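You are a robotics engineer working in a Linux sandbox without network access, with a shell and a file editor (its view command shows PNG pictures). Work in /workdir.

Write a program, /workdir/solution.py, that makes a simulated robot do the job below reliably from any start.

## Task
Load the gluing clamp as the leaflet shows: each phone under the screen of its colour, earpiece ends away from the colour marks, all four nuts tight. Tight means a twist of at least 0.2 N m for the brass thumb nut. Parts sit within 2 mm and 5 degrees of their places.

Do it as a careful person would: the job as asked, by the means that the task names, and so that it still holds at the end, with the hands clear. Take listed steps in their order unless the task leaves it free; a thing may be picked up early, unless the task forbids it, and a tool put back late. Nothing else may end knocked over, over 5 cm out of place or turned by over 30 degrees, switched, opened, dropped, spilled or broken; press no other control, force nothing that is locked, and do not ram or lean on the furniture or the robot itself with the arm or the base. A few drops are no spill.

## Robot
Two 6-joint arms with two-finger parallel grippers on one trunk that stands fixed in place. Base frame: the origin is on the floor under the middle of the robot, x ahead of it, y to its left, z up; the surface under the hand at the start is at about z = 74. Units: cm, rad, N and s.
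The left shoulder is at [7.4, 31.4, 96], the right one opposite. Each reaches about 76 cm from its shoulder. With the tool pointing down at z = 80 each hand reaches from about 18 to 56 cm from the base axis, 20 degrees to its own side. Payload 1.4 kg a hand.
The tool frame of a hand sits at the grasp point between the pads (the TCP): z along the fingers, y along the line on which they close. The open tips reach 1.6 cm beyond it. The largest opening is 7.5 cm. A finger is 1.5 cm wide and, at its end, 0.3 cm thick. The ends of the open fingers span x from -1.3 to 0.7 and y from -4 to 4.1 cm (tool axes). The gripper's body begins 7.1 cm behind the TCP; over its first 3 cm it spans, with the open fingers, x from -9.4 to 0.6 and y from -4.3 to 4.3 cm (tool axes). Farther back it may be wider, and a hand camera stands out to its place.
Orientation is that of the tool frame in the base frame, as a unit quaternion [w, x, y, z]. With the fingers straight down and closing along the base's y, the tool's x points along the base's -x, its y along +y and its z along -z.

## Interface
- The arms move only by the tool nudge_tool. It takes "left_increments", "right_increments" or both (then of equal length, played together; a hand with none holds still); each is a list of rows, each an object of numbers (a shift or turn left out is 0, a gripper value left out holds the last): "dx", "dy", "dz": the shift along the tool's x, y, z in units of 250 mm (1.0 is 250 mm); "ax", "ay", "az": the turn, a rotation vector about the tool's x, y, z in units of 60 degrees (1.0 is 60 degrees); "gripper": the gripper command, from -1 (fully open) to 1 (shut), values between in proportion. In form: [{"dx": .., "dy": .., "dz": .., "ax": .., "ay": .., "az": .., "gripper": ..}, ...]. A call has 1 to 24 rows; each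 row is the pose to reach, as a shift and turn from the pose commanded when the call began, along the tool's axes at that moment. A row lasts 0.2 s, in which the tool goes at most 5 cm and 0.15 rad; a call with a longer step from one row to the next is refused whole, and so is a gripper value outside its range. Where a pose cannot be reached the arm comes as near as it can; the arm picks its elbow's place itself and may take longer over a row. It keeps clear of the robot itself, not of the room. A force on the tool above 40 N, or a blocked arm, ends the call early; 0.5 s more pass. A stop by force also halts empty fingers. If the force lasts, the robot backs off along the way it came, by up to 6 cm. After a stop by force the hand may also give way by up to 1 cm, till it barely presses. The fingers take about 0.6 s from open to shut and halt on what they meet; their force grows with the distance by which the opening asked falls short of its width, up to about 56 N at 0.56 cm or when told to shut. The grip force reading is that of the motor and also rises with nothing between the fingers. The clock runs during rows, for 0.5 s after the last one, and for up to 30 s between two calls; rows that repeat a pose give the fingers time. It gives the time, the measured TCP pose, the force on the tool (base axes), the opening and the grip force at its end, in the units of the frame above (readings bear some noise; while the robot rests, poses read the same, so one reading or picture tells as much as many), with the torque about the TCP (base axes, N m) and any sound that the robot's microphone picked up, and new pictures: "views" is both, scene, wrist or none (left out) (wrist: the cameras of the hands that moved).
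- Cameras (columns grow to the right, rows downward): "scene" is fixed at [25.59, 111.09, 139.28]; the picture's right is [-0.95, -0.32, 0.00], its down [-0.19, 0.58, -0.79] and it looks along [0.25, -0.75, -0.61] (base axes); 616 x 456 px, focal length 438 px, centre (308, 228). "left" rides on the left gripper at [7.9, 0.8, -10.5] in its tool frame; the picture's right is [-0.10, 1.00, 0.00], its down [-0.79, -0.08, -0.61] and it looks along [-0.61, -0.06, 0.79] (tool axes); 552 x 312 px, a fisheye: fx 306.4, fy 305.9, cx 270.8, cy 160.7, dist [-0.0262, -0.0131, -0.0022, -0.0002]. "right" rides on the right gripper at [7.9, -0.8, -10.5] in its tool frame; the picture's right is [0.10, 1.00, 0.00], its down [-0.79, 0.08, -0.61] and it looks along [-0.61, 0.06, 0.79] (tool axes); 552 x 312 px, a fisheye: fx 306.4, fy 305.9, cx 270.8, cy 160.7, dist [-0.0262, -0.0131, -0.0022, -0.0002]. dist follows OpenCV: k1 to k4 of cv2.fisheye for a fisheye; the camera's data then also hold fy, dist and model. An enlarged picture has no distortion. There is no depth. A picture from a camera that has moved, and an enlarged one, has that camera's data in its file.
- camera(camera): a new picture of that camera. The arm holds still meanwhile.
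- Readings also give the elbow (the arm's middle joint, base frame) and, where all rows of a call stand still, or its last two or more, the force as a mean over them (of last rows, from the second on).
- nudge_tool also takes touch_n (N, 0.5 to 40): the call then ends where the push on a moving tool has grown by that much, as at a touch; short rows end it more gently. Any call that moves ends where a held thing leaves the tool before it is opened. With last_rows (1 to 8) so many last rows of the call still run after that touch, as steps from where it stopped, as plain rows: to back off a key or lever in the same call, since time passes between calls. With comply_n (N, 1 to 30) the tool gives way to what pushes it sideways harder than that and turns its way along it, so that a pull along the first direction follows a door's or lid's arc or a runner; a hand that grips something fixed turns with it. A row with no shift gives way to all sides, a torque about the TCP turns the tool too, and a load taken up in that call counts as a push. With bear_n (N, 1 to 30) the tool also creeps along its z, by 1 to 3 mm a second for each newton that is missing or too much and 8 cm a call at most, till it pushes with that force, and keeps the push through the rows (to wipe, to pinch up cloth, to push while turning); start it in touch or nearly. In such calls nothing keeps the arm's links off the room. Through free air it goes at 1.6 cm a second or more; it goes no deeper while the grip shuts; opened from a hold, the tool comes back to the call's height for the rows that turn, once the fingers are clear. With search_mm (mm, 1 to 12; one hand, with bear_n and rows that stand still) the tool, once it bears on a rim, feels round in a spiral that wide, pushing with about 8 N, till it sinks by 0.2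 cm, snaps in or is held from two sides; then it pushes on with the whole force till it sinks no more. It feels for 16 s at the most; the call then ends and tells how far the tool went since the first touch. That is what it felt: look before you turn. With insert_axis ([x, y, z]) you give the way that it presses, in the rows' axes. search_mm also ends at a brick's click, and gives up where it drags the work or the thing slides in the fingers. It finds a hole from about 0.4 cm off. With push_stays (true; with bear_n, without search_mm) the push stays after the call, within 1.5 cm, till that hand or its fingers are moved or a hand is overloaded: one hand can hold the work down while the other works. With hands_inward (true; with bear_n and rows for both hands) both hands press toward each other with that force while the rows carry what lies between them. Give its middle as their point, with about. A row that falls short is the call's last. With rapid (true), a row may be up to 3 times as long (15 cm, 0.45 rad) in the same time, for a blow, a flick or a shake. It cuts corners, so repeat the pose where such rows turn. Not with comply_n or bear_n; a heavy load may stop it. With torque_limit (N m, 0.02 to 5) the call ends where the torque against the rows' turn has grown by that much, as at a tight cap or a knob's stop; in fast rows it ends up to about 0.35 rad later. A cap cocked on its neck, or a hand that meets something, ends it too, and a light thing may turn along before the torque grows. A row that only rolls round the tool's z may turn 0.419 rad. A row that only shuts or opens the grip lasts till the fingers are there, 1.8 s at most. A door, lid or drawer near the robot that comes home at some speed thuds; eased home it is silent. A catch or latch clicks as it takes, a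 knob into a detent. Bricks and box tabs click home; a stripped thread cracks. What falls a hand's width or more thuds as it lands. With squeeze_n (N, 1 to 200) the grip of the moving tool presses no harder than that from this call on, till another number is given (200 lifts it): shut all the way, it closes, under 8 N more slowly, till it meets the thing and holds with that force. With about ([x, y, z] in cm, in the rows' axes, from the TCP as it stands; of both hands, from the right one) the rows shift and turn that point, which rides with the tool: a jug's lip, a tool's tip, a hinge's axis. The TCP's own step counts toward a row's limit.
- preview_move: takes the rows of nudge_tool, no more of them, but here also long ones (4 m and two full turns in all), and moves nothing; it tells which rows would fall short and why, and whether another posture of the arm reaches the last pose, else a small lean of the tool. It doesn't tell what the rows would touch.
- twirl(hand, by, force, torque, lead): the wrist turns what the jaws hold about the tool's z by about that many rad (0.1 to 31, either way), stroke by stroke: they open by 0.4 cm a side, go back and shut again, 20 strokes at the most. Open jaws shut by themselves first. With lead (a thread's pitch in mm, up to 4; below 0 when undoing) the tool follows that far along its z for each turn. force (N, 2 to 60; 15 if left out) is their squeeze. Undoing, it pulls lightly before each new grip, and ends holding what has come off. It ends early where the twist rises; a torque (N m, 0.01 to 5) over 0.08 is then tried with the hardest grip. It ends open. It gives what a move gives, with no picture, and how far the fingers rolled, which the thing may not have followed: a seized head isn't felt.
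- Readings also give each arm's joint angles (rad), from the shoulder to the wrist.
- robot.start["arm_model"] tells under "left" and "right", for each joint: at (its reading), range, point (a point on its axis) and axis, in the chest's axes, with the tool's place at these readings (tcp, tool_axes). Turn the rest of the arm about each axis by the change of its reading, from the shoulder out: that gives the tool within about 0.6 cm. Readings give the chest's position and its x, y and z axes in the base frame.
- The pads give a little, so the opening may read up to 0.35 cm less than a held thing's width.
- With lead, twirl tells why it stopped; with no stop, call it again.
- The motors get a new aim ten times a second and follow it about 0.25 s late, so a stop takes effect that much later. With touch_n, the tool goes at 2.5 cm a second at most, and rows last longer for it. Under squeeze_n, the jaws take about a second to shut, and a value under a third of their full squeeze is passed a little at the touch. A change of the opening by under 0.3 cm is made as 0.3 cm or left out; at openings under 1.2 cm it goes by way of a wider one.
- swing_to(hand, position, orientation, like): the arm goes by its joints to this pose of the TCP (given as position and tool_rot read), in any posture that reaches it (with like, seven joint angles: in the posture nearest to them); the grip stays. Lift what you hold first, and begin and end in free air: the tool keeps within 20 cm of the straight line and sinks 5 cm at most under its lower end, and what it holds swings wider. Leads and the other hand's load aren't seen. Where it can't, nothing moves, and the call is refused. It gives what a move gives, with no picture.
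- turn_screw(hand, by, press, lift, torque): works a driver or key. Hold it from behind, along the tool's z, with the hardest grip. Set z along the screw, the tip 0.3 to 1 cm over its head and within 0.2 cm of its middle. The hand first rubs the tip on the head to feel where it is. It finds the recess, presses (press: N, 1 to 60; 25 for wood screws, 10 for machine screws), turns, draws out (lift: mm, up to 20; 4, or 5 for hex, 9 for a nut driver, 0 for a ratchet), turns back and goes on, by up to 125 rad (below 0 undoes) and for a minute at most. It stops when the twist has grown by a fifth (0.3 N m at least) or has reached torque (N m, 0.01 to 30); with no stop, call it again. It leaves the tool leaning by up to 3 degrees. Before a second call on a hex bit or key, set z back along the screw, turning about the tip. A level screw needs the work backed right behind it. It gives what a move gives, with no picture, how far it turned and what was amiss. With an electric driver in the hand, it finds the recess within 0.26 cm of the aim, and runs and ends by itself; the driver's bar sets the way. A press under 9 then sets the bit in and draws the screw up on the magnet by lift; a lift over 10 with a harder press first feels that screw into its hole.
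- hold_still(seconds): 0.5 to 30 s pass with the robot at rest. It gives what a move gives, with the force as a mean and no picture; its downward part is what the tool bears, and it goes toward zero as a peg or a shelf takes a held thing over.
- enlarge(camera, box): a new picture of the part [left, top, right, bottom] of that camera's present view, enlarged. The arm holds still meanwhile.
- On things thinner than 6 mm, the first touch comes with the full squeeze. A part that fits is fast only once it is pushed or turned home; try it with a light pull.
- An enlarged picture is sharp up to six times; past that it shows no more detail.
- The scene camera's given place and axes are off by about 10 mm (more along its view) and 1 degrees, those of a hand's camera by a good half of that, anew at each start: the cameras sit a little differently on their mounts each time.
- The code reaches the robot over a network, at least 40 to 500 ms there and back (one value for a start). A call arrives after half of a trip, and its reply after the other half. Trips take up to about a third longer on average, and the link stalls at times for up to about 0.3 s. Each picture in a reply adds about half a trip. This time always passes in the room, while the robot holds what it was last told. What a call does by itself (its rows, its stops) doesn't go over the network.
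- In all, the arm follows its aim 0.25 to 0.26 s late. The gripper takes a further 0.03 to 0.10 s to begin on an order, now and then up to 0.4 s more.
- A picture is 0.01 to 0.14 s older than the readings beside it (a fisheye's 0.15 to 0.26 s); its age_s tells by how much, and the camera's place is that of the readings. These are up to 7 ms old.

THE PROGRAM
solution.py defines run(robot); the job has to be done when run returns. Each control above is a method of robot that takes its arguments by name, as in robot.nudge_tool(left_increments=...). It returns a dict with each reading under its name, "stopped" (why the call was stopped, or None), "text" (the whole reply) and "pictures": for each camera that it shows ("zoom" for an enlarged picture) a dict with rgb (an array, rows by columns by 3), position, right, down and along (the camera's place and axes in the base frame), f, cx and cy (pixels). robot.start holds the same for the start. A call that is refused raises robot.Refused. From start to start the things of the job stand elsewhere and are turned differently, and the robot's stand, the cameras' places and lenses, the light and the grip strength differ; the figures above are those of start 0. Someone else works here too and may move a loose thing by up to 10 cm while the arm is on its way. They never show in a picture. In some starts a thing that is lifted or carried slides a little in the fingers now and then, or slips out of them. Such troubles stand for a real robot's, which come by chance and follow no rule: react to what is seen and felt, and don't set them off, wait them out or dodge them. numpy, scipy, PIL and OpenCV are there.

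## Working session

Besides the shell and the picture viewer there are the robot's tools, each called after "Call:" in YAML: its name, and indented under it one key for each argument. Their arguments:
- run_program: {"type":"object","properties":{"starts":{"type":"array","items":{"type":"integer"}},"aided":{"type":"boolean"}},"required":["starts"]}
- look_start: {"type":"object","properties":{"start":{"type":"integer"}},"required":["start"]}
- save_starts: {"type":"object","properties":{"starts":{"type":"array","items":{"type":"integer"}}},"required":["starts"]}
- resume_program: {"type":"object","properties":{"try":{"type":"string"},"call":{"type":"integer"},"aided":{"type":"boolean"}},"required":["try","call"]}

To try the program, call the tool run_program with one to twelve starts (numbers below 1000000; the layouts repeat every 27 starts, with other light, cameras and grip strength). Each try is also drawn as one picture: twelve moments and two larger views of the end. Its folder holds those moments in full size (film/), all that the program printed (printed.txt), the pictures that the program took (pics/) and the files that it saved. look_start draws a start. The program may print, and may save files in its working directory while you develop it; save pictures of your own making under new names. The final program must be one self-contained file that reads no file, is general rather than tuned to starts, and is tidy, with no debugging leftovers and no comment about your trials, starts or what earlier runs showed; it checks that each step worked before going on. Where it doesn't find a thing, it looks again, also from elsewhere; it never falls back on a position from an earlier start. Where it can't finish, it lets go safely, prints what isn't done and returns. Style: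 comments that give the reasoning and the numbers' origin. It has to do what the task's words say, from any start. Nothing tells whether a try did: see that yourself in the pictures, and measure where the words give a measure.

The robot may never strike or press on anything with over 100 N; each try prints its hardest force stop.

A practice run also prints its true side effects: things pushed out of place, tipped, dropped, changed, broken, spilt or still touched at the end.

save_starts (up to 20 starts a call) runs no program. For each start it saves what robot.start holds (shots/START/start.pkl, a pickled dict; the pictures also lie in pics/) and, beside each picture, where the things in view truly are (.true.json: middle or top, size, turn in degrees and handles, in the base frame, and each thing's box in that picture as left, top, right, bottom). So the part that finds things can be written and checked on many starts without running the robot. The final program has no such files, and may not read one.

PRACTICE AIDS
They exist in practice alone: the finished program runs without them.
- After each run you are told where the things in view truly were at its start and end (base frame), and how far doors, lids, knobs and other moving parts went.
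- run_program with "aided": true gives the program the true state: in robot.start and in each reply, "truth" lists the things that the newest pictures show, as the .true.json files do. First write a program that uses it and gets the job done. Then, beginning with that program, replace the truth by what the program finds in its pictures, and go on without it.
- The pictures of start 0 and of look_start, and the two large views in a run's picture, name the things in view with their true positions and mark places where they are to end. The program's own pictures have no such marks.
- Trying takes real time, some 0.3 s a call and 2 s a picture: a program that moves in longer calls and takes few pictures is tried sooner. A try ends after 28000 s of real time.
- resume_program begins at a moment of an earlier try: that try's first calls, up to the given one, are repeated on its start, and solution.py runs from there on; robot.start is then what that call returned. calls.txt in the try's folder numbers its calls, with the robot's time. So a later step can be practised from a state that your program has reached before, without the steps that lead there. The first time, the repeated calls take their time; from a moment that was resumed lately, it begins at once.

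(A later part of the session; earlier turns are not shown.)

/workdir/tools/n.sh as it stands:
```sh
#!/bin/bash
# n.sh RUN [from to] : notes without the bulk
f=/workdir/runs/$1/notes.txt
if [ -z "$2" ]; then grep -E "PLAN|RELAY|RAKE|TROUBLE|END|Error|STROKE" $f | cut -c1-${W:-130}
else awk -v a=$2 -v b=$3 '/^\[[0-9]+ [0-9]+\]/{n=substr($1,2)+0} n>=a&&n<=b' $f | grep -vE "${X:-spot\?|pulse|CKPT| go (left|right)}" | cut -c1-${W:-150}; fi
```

View /workdir/tmp/a.png

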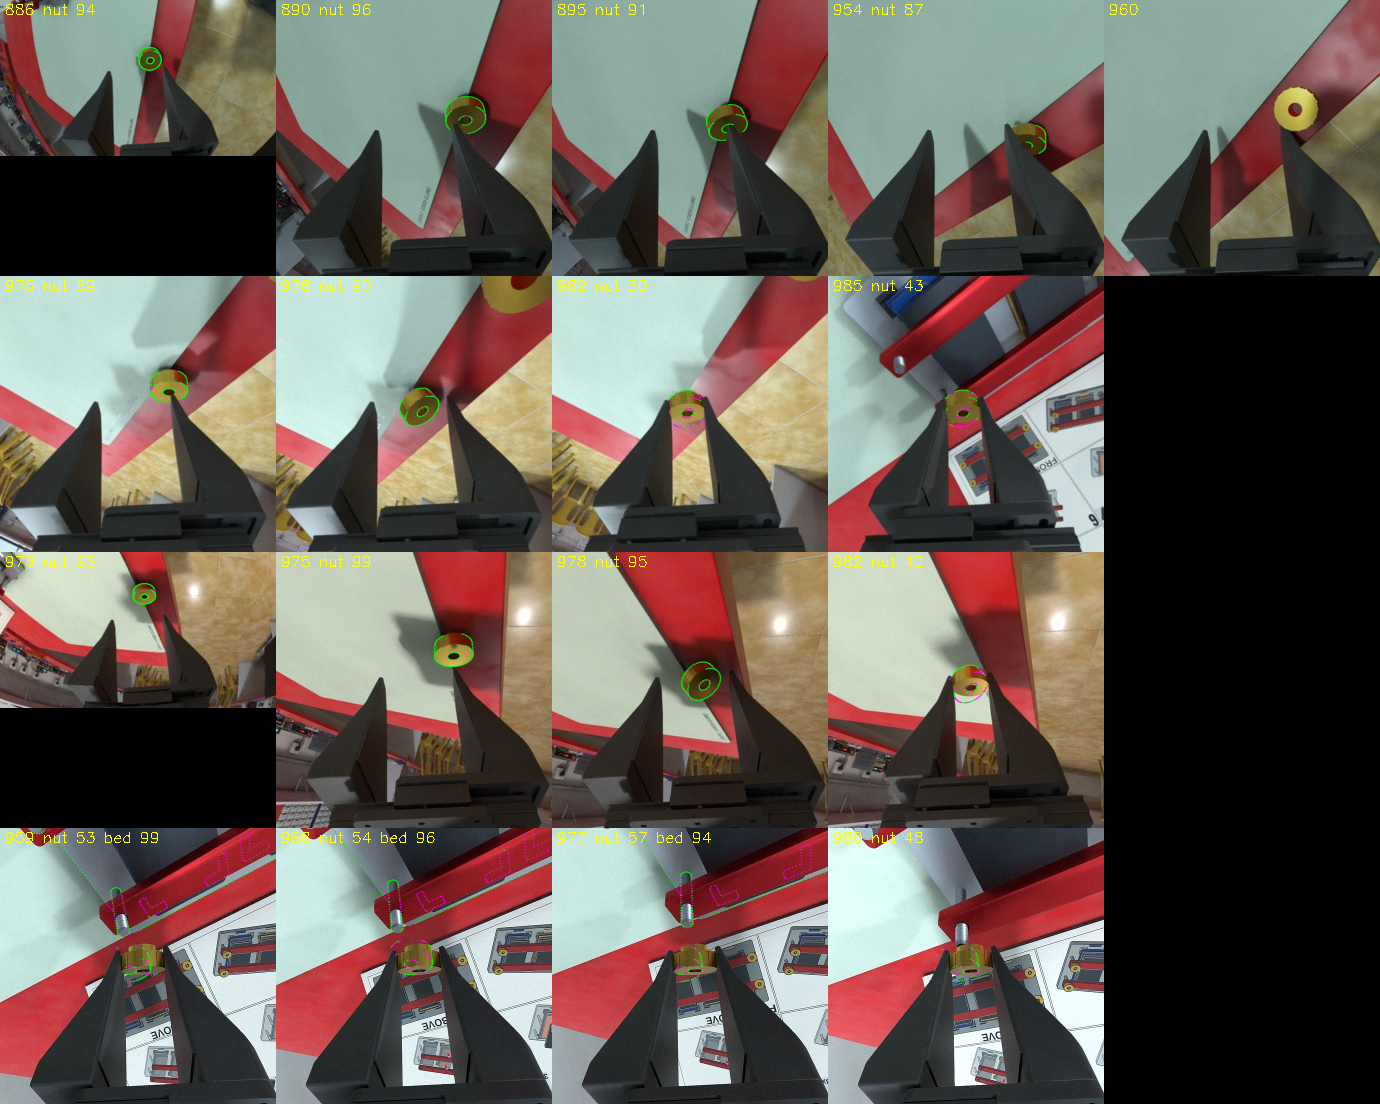

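```bash
cd /workdir; W=130 X="pulse|CKPT|INSPECT| go |spot\?|hop" tools/n.sh 027_start10 905 948; echo;  W=230 X="pulse|CKPT|INSPECT| go |spot\?" tools/n.sh 027_start10 1322 1385; echo; W=150 X="pulse|CKPT|INSPECT| go " tools/n.sh 027_start6 1250 1258;  W=150 X="pulse|CKPT|INSPECT| go " tools/n.sh 027_start8 655 661
```

```text
[907 1602] TROUBLE the left arm stopped: ["row 2 (row 2: the arm would meet the robot's body; short by 0.3 cm and 0.017 rad)"]
[912 1611]   bed 0.84 343 [-0.38 -0.05  0.19 -0.01  0.02  0.00] [0.01 0.01 0.02]
[912 1611] direct cost 0.16
[912 1611] PLAN nut [26.68 19.32 76.00] to [  3.60 -13.30   5.70] hold [0.37 0.64 0.67] 16.00 roll 0.00
[915 1619]   spot nut 0.97 1.00 1.00 122 [-0.05 -0.01 -0.07 -0.00  0.02 -0.00]
[918 1624]   spot nut 0.98 0.95 0.90 117 [ 0.09  0.09  0.07  0.00 -0.00 -0.00]
[919 1626] lower 2.16 6.84 [-1.81  0.78 -2.40  0.04  0.10 -0.00] [-2.0, 1.7, 1.2]
[920 1626]   spot nut 0.93 0.96 0.97 111 [-0.07  0.05 -0.02  0.00  0.00 -0.00]
[920 1626] before grip 164.00 [-0.25 -0.03 -0.02  0.00  0.01 -0.00]
[922 1630] gripped 2.54 17.00 [-0.14 -0.02  0.03  0.00  0.01  0.00]
[924 1632]   held 0.99 0.81 76 [0.04 0.02 0.07 0.01 0.03 0.00] [0.04 0.05 0.05]
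[924 1632] carry at 84.20
[927 1640]   held 0.97 0.95 75 [-0.01  0.00  0.01 -0.00  0.00  0.00] [0.06 0.02 0.05]
[927 1640]   bed 0.94 91 [-0.28 -0.24 -0.04 -0.02  0.01  0.00] [0.09 0.03 0.11]
[927 1640] miss [ 0.21  0.15  1.96  0.90 -0.28  0.04]
[933 1651]   held 0.92 0.95 72 [ 0.00 -0.00 -0.00  0.01 -0.01  0.00] [0.06 0.03 0.05]
[933 1651]   bed 0.96 94 [ 0.05 -0.23  0.07 -0.00 -0.00 -0.01] [0.08 0.03 0.10]
[933 1651] miss [ 0.29  0.11  1.00  0.34 -1.62  0.33]
[942 1663]   held 0.97 0.95 75 [ 0.00 -0.00 -0.00 -0.00  0.01  0.00] [0.06 0.03 0.05]
[942 1663]   bed 0.98 91 [-0.04 -0.03 -0.01  0.00  0.00  0.00] [0.08 0.03 0.10]
[942 1663] miss [ 0.41 -0.12  1.47 -0.66 -1.33  0.27]
[945 1666]   held 0.97 0.95 75 [-0.00  0.00  0.00 -0.00  0.00  0.00] [0.06 0.03 0.05]
[945 1666]   bed 0.98 89 [ 0.02  0.04 -0.02 -0.00 -0.00  0.00] [0.09 0.03 0.11]
[945 1666] miss [ 0.34 -0.25  1.58 -1.14 -1.02  0.26]
[946 1668] lower 2.38 4.94 [-0.10  0.08 -1.70  0.01  0.03  0.00] [-7.4, 2.3, 2.4]
[947 1673] wiggle 0.60 [ 0.46 -0.16 -0.46 -0.26 -1.26 -0.01]
[948 1673]   held 0.55 0.30 37 [ 0.25 -1.07 -0.17  0.10  0.04 -0.00] [0.17 0.07 0.14]
[948 1673]   bed 0.92 54 [-0.07  0.08 -0.05  0.00  0.00 -0.00] [0.11 0.05 0.17]
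[948 1673] miss [ 0.99 -1.44 -0.71  4.64  1.36  0.26]

[1322 2454]   spot nut 0.97 0.93 0.86 117 [ 0.00 -0.01 -0.05  0.00 -0.00  0.00]
[1322 2454]   seize [ 0.13 -0.10  0.09]
[1325 2462] RUN 23.00 0.09 5.19 [0.16 0.43 0.06] 2.46
[1329 2470]   spot nut 0.98 0.93 0.88 120 [ 0.05 -0.03 -0.01 -0.00 -0.00 -0.00]
[1329 2470]   seize [ 0.15 -0.07  0.25]
[1332 2478] RUN 25.88 0.08 5.18 [0.09 0.42 0.12] 2.42
[1336 2486]   spot nut 0.98 0.93 0.88 121 [-0.01  0.00 -0.10  0.00  0.00  0.00]
[1336 2486]   seize [ 0.14 -0.03  0.38]
[1337 2490] hop [ 0.25  0.29 -0.48  0.03  0.24  0.22] [ 0.06 -0.20 -0.04] [ 0.11 -0.46 -0.54  0.25  0.12  0.17] [0.35 1.46 0.91 0.85 0.65 0.85]
[1338 2490]   spot nut 0.95 0.93 0.86 114 [ 0.14  0.29 -0.02 -0.00  0.00 -0.00]
[1338 2490]   seize [-0.08 -0.48 -0.02]
[1339 2494] hop [-0.10  0.58  0.35  0.27 -0.08 -0.08] [-0.36  0.22 -0.65] [ 0.16 -0.75 -0.71  0.11  0.16  0.21] [0.34 1.39 0.87 0.88 0.64 0.84]
[1340 2494]   spot nut 1.00 0.90 0.88 120 [-0.06  0.04 -0.00 -0.00 -0.00 -0.00]
[1340 2494]   seize [-0.31  0.17 -0.65]
[1341 2498] hop [ 0.26  0.66 -0.38 -0.02  0.03  0.12] [-0.07 -0.22 -0.40] [ 0.03 -1.08 -0.52  0.12  0.15  0.15] [0.37 1.31 0.92 0.88 0.65 0.85]
[1342 2498]   spot nut 0.97 0.91 0.83 115 [ 0.07 -0.03  0.04  0.00 -0.00  0.00]
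[1342 2498]   seize [-0.14 -0.19 -0.45]
[1343 2501] hop [-0.20 -0.96  0.87 -0.42 -0.07 -0.04] [0.10 0.13 0.45] [ 0.12 -0.68 -0.92  0.33  0.18  0.17] [0.35 1.41 0.82 0.83 0.64 0.85]
[1343 2501] TROUBLE the fingers miss a nut
[1345 2505] STROKE [  3.59 -13.21   5.73] -11.07 16.00 [ 64.46 -85.94]
[1347 2507]   spot nut 0.93 0.96 0.95 120 [-0.04 -0.20  0.10 -0.00  0.00 -0.00]
[1349 2510]   spot nut 0.89 0.93 0.89 109 [-0.08 -0.07  0.06  0.00 -0.01  0.00]
[1349 2510]   seize [ 0.39 -0.04  0.39]
[1350 2514] hop [ 0.04 -0.08  0.15 -0.07  0.04 -0.07] [-0.03 -0.01  0.00] [ 0.10 -0.64 -0.56  0.01  0.16  0.17] [0.36 1.42 0.81 0.81 0.64 0.85]
[1351 2514]   spot nut 0.90 0.93 0.86 109 [-0.02  0.32 -0.23 -0.00  0.00 -0.00]
[1351 2514]   seize [-0.01 -0.33  0.23]
[1353 2521] RUN 28.50 0.12 5.04 [0.19 0.37 0.22] 2.46
[1355 2524] STROKE [-3.64 13.29  5.79] -12.71 0.00 [ 85.94 -85.94]
[1358 2535]   spot nut 0.95 0.87 0.97 121 [0.31 0.44 0.06 0.01 0.00 0.00]
[1360 2538]   spot nut 0.88 1.00 0.91 97 [-0.10 -0.08 -0.25  0.00  0.00  0.00]
[1360 2538]   seize [0.59 0.17 0.94]
[1361 2542] hop [ 0.35 -0.48 -1.57  0.72  0.14  0.22] [ 0.75 -0.01  0.94] [-0.07 -0.40 -0.16 -0.49  0.09  0.05] [0.40 1.48 0.91 0.88 0.66 0.87]
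[1362 2542]   spot nut 0.90 1.00 0.88 94 [ 0.00 -0.01 -0.02  0.00 -0.00 -0.00]
[1362 2542]   seize [0.74 0.00 0.97]
[1363 2547] hop [-0.27 -0.72 -1.03  0.16 -0.38 -0.24] [0.64 0.29 0.93] [ 0.06 -0.04  0.24 -0.57  0.28  0.17] [0.37 1.57 1.01 0.90 0.61 0.84]
[1364 2547]   spot nut 0.88 1.00 0.91 97 [-0.01 -0.01 -0.06 -0.00  0.00  0.00]
[1364 2547]   seize [0.65 0.30 0.99]
[1365 2551] hop [ 0.11  0.36  0.23 -0.61  0.26  0.05] [ 0.03  0.00 -0.36] [ 0.01 -0.22  0.12 -0.26  0.15  0.15] [0.38 1.52 0.98 0.82 0.65 0.85]
[1366 2551]   spot nut 0.83 1.00 0.84 106 [-0.01 -0.02  0.14 -0.02 -0.00 -0.00]
[1366 2551]   seize [ 0.03  0.02 -0.50]
[1367 2555] hop [-0.13 -0.06  0.51 -0.21  0.36 -0.09] [-0.25  0.13 -0.19] [ 0.07 -0.19 -0.13 -0.16 -0.03  0.19] [0.36 1.53 0.91 0.79 0.69 0.84]
[1367 2555] TROUBLE the fingers miss a nut
[1369 2558] STROKE [-3.64 13.29  5.79] -11.97 0.00 [ 64.46 -85.94]
[1371 2560]   spot nut 0.87 1.00 0.99 112 [-0.01 -0.25  0.01  0.00  0.00  0.00]
[1373 2563]   spot nut 0.85 1.00 0.85 108 [ 0.06 -0.03 -0.04  0.00  0.00 -0.00]
[1373 2563]   seize [-0.03  0.11  0.07]
[1375 2571] RUN 2.62 0.04 5.60 [0.06 0.06 0.21] 2.30
[1378 2577]   spot nut 0.95 1.00 0.84 121 [ 0.01  0.25  0.19 -0.00 -0.00  0.00]
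[1378 2577]   seize [ 0.07 -0.41 -0.43]
[1379 2581] hop [ 0.05  0.29 -0.11 -0.13 -0.15  0.03] [ 0.07 -0.06 -0.15] [ 0.05 -0.33 -0.05  0.01  0.05  0.20] [0.37 1.50 0.92 0.77 0.67 0.84]
[1380 2581]   spot nut 0.96 1.00 0.86 122 [-0.07  0.00 -0.18 -0.00  0.00  0.00]
[1380 2581]   seize [ 0.14 -0.07  0.03]
[1382 2588] RUN 5.25 0.04 5.61 [0.04 0.06 0.15] 2.34
[1385 2595]   spot nut 0.95 1.00 0.85 121 [ 0.07  0.02  0.12  0.00 -0.00 -0.00]
[1385 2595]   seize [-0.07 -0.08 -0.23]

[1251 2278] RUN 21.00 0.10 5.31 [ 0.21  0.42 -0.10] 2.30
[1254 2283]   spot? nut 0.92 0.32 0.85 122 [ 0.36  0.09 -0.15 -0.00 -0.01 -0.03]
[1254 2283]   spot? nut 0.89 0.29 0.84 118 [ 0.09  0.07 -0.10  0.00 -0.00  0.00]
[1254 2283]   spot? nut 0.43 0.40 0.85 56 [-0.93 -0.33 -0.15  0.00  0.03 -0.02]
[1254 2283]   spot nut 0.92 0.32 0.85 122 [ 0.36  0.09 -0.15 -0.00 -0.01  0.00]
[1254 2283]   seize [-0.46 -0.24 -0.07]
[1255 2287] hop [ 0.22 -0.14  1.26 -0.27  0.20  0.04] [-0.42  0.08 -0.53] [ 0.03 -0.11 -0.51 -0.15  0.11  0.07] [0.42 1.48 0.66 0.65 0.77 0.76]
[1256 2287]   spot? nut 0.51 0.12 0.85 65 [ 0.07  0.02  0.03 -0.02  0.01 -0.01]
[1256 2287]   spot? nut 0.84 0.07 0.83 111 [ 0.11  0.25  0.02 -0.01 -0.00 -0.04]
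[1256 2287]   spot? nut 0.50 0.62 0.86 61 [-0.22  0.20 -0.37 -0.24 -0.29  0.01]
[1257 2287]   spot? nut 0.82 0.03 0.83 105 [ 0.15  0.26  0.01 -0.00 -0.01  0.00]
[1257 2287]   spot? nut 0.95 0.02 0.83 123 [ 0.05  0.25  0.02  0.00 -0.01 -0.01]
[1257 2287]   spot? nut 0.54 0.35 1.00 55 [-3.51 -0.27  0.05 -0.46  0.42  0.01]
[1257 2287]   spot? nut 0.59 0.40 0.93 76 [-0.45  0.40 -0.37 -0.47 -0.28  0.06]
[1257 2287]   spot? nut 0.60 1.00 0.15 6 [ 1.86 -2.39 -0.38 -0.76 -0.05 -0.01]
[1257 2287] TROUBLE a nut is not made out on its stud
[656 1171] gripped 2.32 17.80 [ 0.01 -0.03  0.23  0.02  0.00 -0.00]
[658 1173]   held 1.00 0.96 63 [ 0.10  0.02 -0.00 -0.00  0.00 -0.00] [0.09 0.01 0.06]
[658 1173] carry at 84.65
[660 1178]   held 0.95 0.80 60 [ 0.02  0.00 -0.01  0.00 -0.00  0.00] [0.09 0.01 0.06]
[660 1178]   bed 0.94 49 [ 0.03  0.24 -0.22 -0.00 -0.00 -0.00] [0.14 0.03 0.14]
[661 1178]   bed 0.96 44 [ 0.01  0.20 -0.14 -0.00 -0.00  0.00] [0.26 0.07 0.18]
[661 1178] TROUBLE the bed is not made out
```

```bash
cd /workdir; for s in 1 2 3 5 6 8 10 13; do echo == $s; grep DRAW runs/027_start$s/notes.txt | sed -E 's/\[[-0-9. ]+\] [0-9.]+$//' | awk '{printf "%s %s%s%s t%s n%d last %s %s| ", $1,$4,$5,$6,$7,NF-7,$(NF-1),$NF; if(NR%3==0) print ""}' | cut -c1-200 | tail -4; echo; done
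```

```text
== 1
[1231 [3.53-13.24] t33.50 n13 last 120:0.05 122:0.06| [1253 [-3.6713.31]34.75 t0.05 n13 last 132:0.00 136:0.01| [1275 [3.5913.31] t37.12 n14 last 132:0.02 136:0.02| 
[1297 [-3.64-13.21] t36.73 n14 last 107:0.27 113:0.35| [1319 [3.53-13.24] t35.62 n14 last 120:0.27 122:0.26| [1339 [-3.6713.31]35.74 t0.04 n9 last 50:0.26 57:0.38| 
[1353 [3.5913.31] t37.34 n3 last 6:0.24 13:0.42| [1362 [3.53-13.24] t35.73 n2 last 0.04 6:0.38| [1372 [3.5913.31] t37.56 n3 last 6:-0.06 13:0.36| 
[1384 [-3.64-13.21] t37.17 n5 last 19:0.21 25:0.52| [1393 [3.53-13.24] t35.84 n2 last 0.04 6:0.38| [1405 [-3.6713.31]35.96 t0.02 n2 last 6:0.06 13:0.35| 

== 2
[1755 [3.55-13.29] t37.88 n10 last 82:0.09 93:0.10| [1777 [3.55-13.29] t39.30 n14 last 76:0.34 82:0.37| [1791 [3.5613.31] t39.18 n4 last 13:-0.05 19:0.53| 
[1805 [-3.64-13.28] t39.36 n7 last 32:0.34 38:0.39| [1814 [3.55-13.29] t39.41 n2 last 0.03 6:0.39| [1826 [-3.6913.30]38.11 t0.03 n4 last 19:-0.07 32:0.65| 
[1837 [3.5613.31] t39.51 n4 last 13:0.07 19:0.43| [1847 [-3.64-13.28] t39.58 n3 last 6:0.30 13:0.36| [1856 [3.55-13.29] t39.52 n2 last 0.04 6:0.43| 
[1868 [-3.6913.30]38.66 t0.03 n4 last 19:-0.11 32:0.64| 

== 3
[1636 [-3.66-13.28] t36.18 n9 last 69:-0.01 82:0.54| [1658 [3.57-13.31] t35.59 n13 last 113:0.27 120:0.40| [1683 [-3.6613.31]37.12 t0.07 n13 last 132:0.09 136:0.10| 
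[1707 [3.5513.30] t39.50 n16 last 132:0.22 136:0.25| [1727 [-3.6613.31]38.77 t0.07 n11 last 82:-0.03 95:0.85| [1738 [3.5513.30] t39.83 n4 last 13:0.31 19:0.38| 
[1751 [3.5513.30] t40.27 n5 last 19:0.30 25:0.35| [1761 [-3.66-13.28] t36.29 n2 last 0.02 6:0.62| [1773 [3.57-13.31] t35.81 n3 last 6:0.07 13:0.59| 
[1782 [-3.6613.31]38.88 t0.02 n1 last 0.02 6:0.86| 

== 5
[1161 [3.57-13.27] t33.50 n13 last 120:0.04 122:0.06| [1185 [-3.6713.30]34.75 t0.06 n13 last 132:0.03 136:-0.02| [1207 [3.5813.31] t37.12 n14 last 132:0.01 136:0.02| 
[1229 [-3.64-13.25] t36.84 n14 last 113:0.33 120:0.46| [1251 [3.57-13.27] t35.15 n12 last 88:0.34 95:0.42| [1263 [-3.6713.30]35.08 t0.01 n3 last 13:0.20 19:0.37| 
[1274 [3.5813.31] t37.45 n4 last 13:0.32 19:0.37| [1286 [3.5813.31] t37.89 n5 last 19:0.31 25:0.43| [1298 [-3.64-13.25] t37.39 n5 last 19:-0.05 32:0.40| 
[1309 [3.57-13.27] t35.26 n2 last 0.01 6:0.60| [1321 [-3.6713.30]35.52 t0.03 n4 last 19:0.26 25:0.36| 

== 6
[1752 [3.63-13.31] t33.88 n8 last 57:0.03 57:0.03| [1765 [3.6013.31] t39.97 n3 last 6:0.30 13:0.35| [1780 [-3.60-13.29] t40.15 n8 last 38:0.27 44:0.36| 
[1797 [3.63-13.31] t34.88 n8 last 57:0.09 57:0.02| [1816 [3.63-13.31] t35.88 n8 last 57:0.16 57:0.11| [1838 [3.63-13.31] t36.88 n11 last 57:0.31 57:0.25| 
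[1849 [3.63-13.31] t36.98 n2 last 0.01 6:0.35| [1858 [3.6013.31] t40.08 n2 last 0.02 6:0.52| [1873 [-3.60-13.29] t40.48 n4 last 13:0.32 19:0.35| 
[1883 [3.63-13.31] t37.20 n3 last 6:0.34 13:0.35| [1894 [-3.7213.30]37.56 t0.06 n3 last 13:0.30 19:0.42| 

== 8
[1376 [3.5613.24] t37.50 n12 last 107:0.04 107:0.01| [1386 [-3.64-13.27] t37.23 n2 last -0.03 6:0.42| [1403 [3.57-13.29] t36.25 n10 last 82:0.01 93:-0.01| 
[1423 [3.5613.24] t39.38 n12 last 107:0.13 107:0.11| [1438 [3.57-13.29] t36.91 n7 last 32:0.32 38:0.44| [1447 [3.5613.24] t39.48 n2 last 0.04 6:0.43| 
[1456 [3.5613.24] t39.59 n2 last 0.05 6:0.44| [1465 [-3.64-13.27] t37.34 n2 last 0.04 6:0.39| [1479 [3.57-13.29] t37.35 n5 last 19:0.17 25:0.54| 
[1493 [-3.6713.30]35.85 t0.03 n2 last 6:0.34 13:0.38| 

== 10
[1649 [-3.61-13.23] t37.12 n14 last 132:0.10 136:0.07| [1670 [3.59-13.21] t35.25 n13 last 120:-0.01 129:0.09| [1696 [-3.6413.29]36.00 t0.04 n15 last 132:0.22 136:0.17| 
[1714 [3.5913.30] t38.34 n10 last 63:0.34 69:0.39| [1724 [-3.61-13.23] t37.34 n3 last 6:0.34 13:0.52| [1735 [3.59-13.21] t35.58 n4 last 13:0.34 19:0.41| 
[1745 [-3.6413.29]36.22 t0.02 n2 last 6:0.33 13:0.42| [1757 [3.5913.30] t38.88 n5 last 19:-0.07 32:0.51| [1768 [-3.61-13.23] t37.56 n3 last 6:0.14 13:0.57| 
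[1779 [3.59-13.21] t35.91 n4 last 13:-0.07 19:0.46| [1790 [-3.6413.29]36.55 t0.07 n3 last 13:0.32 19:0.44| 

== 13
[1419 [3.6013.31] t37.75 n13 last 120:0.02 122:0.13| [1431 [-3.65-13.28] t37.23 n2 last 0.02 6:0.43| [1448 [3.50-13.23] t36.25 n10 last 82:0.08 93:0.07| 
[1468 [3.6013.31] t39.18 n10 last 76:0.18 82:0.66| [1490 [3.50-13.23] t37.88 n11 last 88:0.13 93:0.17| [1510 [3.50-13.23] t38.65 n8 last 38:0.31 44:0.39| 
[1522 [3.6013.31] t39.29 n2 last 0.04 6:0.46| [1533 [-3.65-13.28] t37.34 n2 last 0.06 6:0.46| [1544 [3.50-13.23] t38.76 n2 last 0.01 6:0.44| 
[1557 [-3.6613.30]36.18 t0.07 n5 last 25:0.24 32:0.36| 
```

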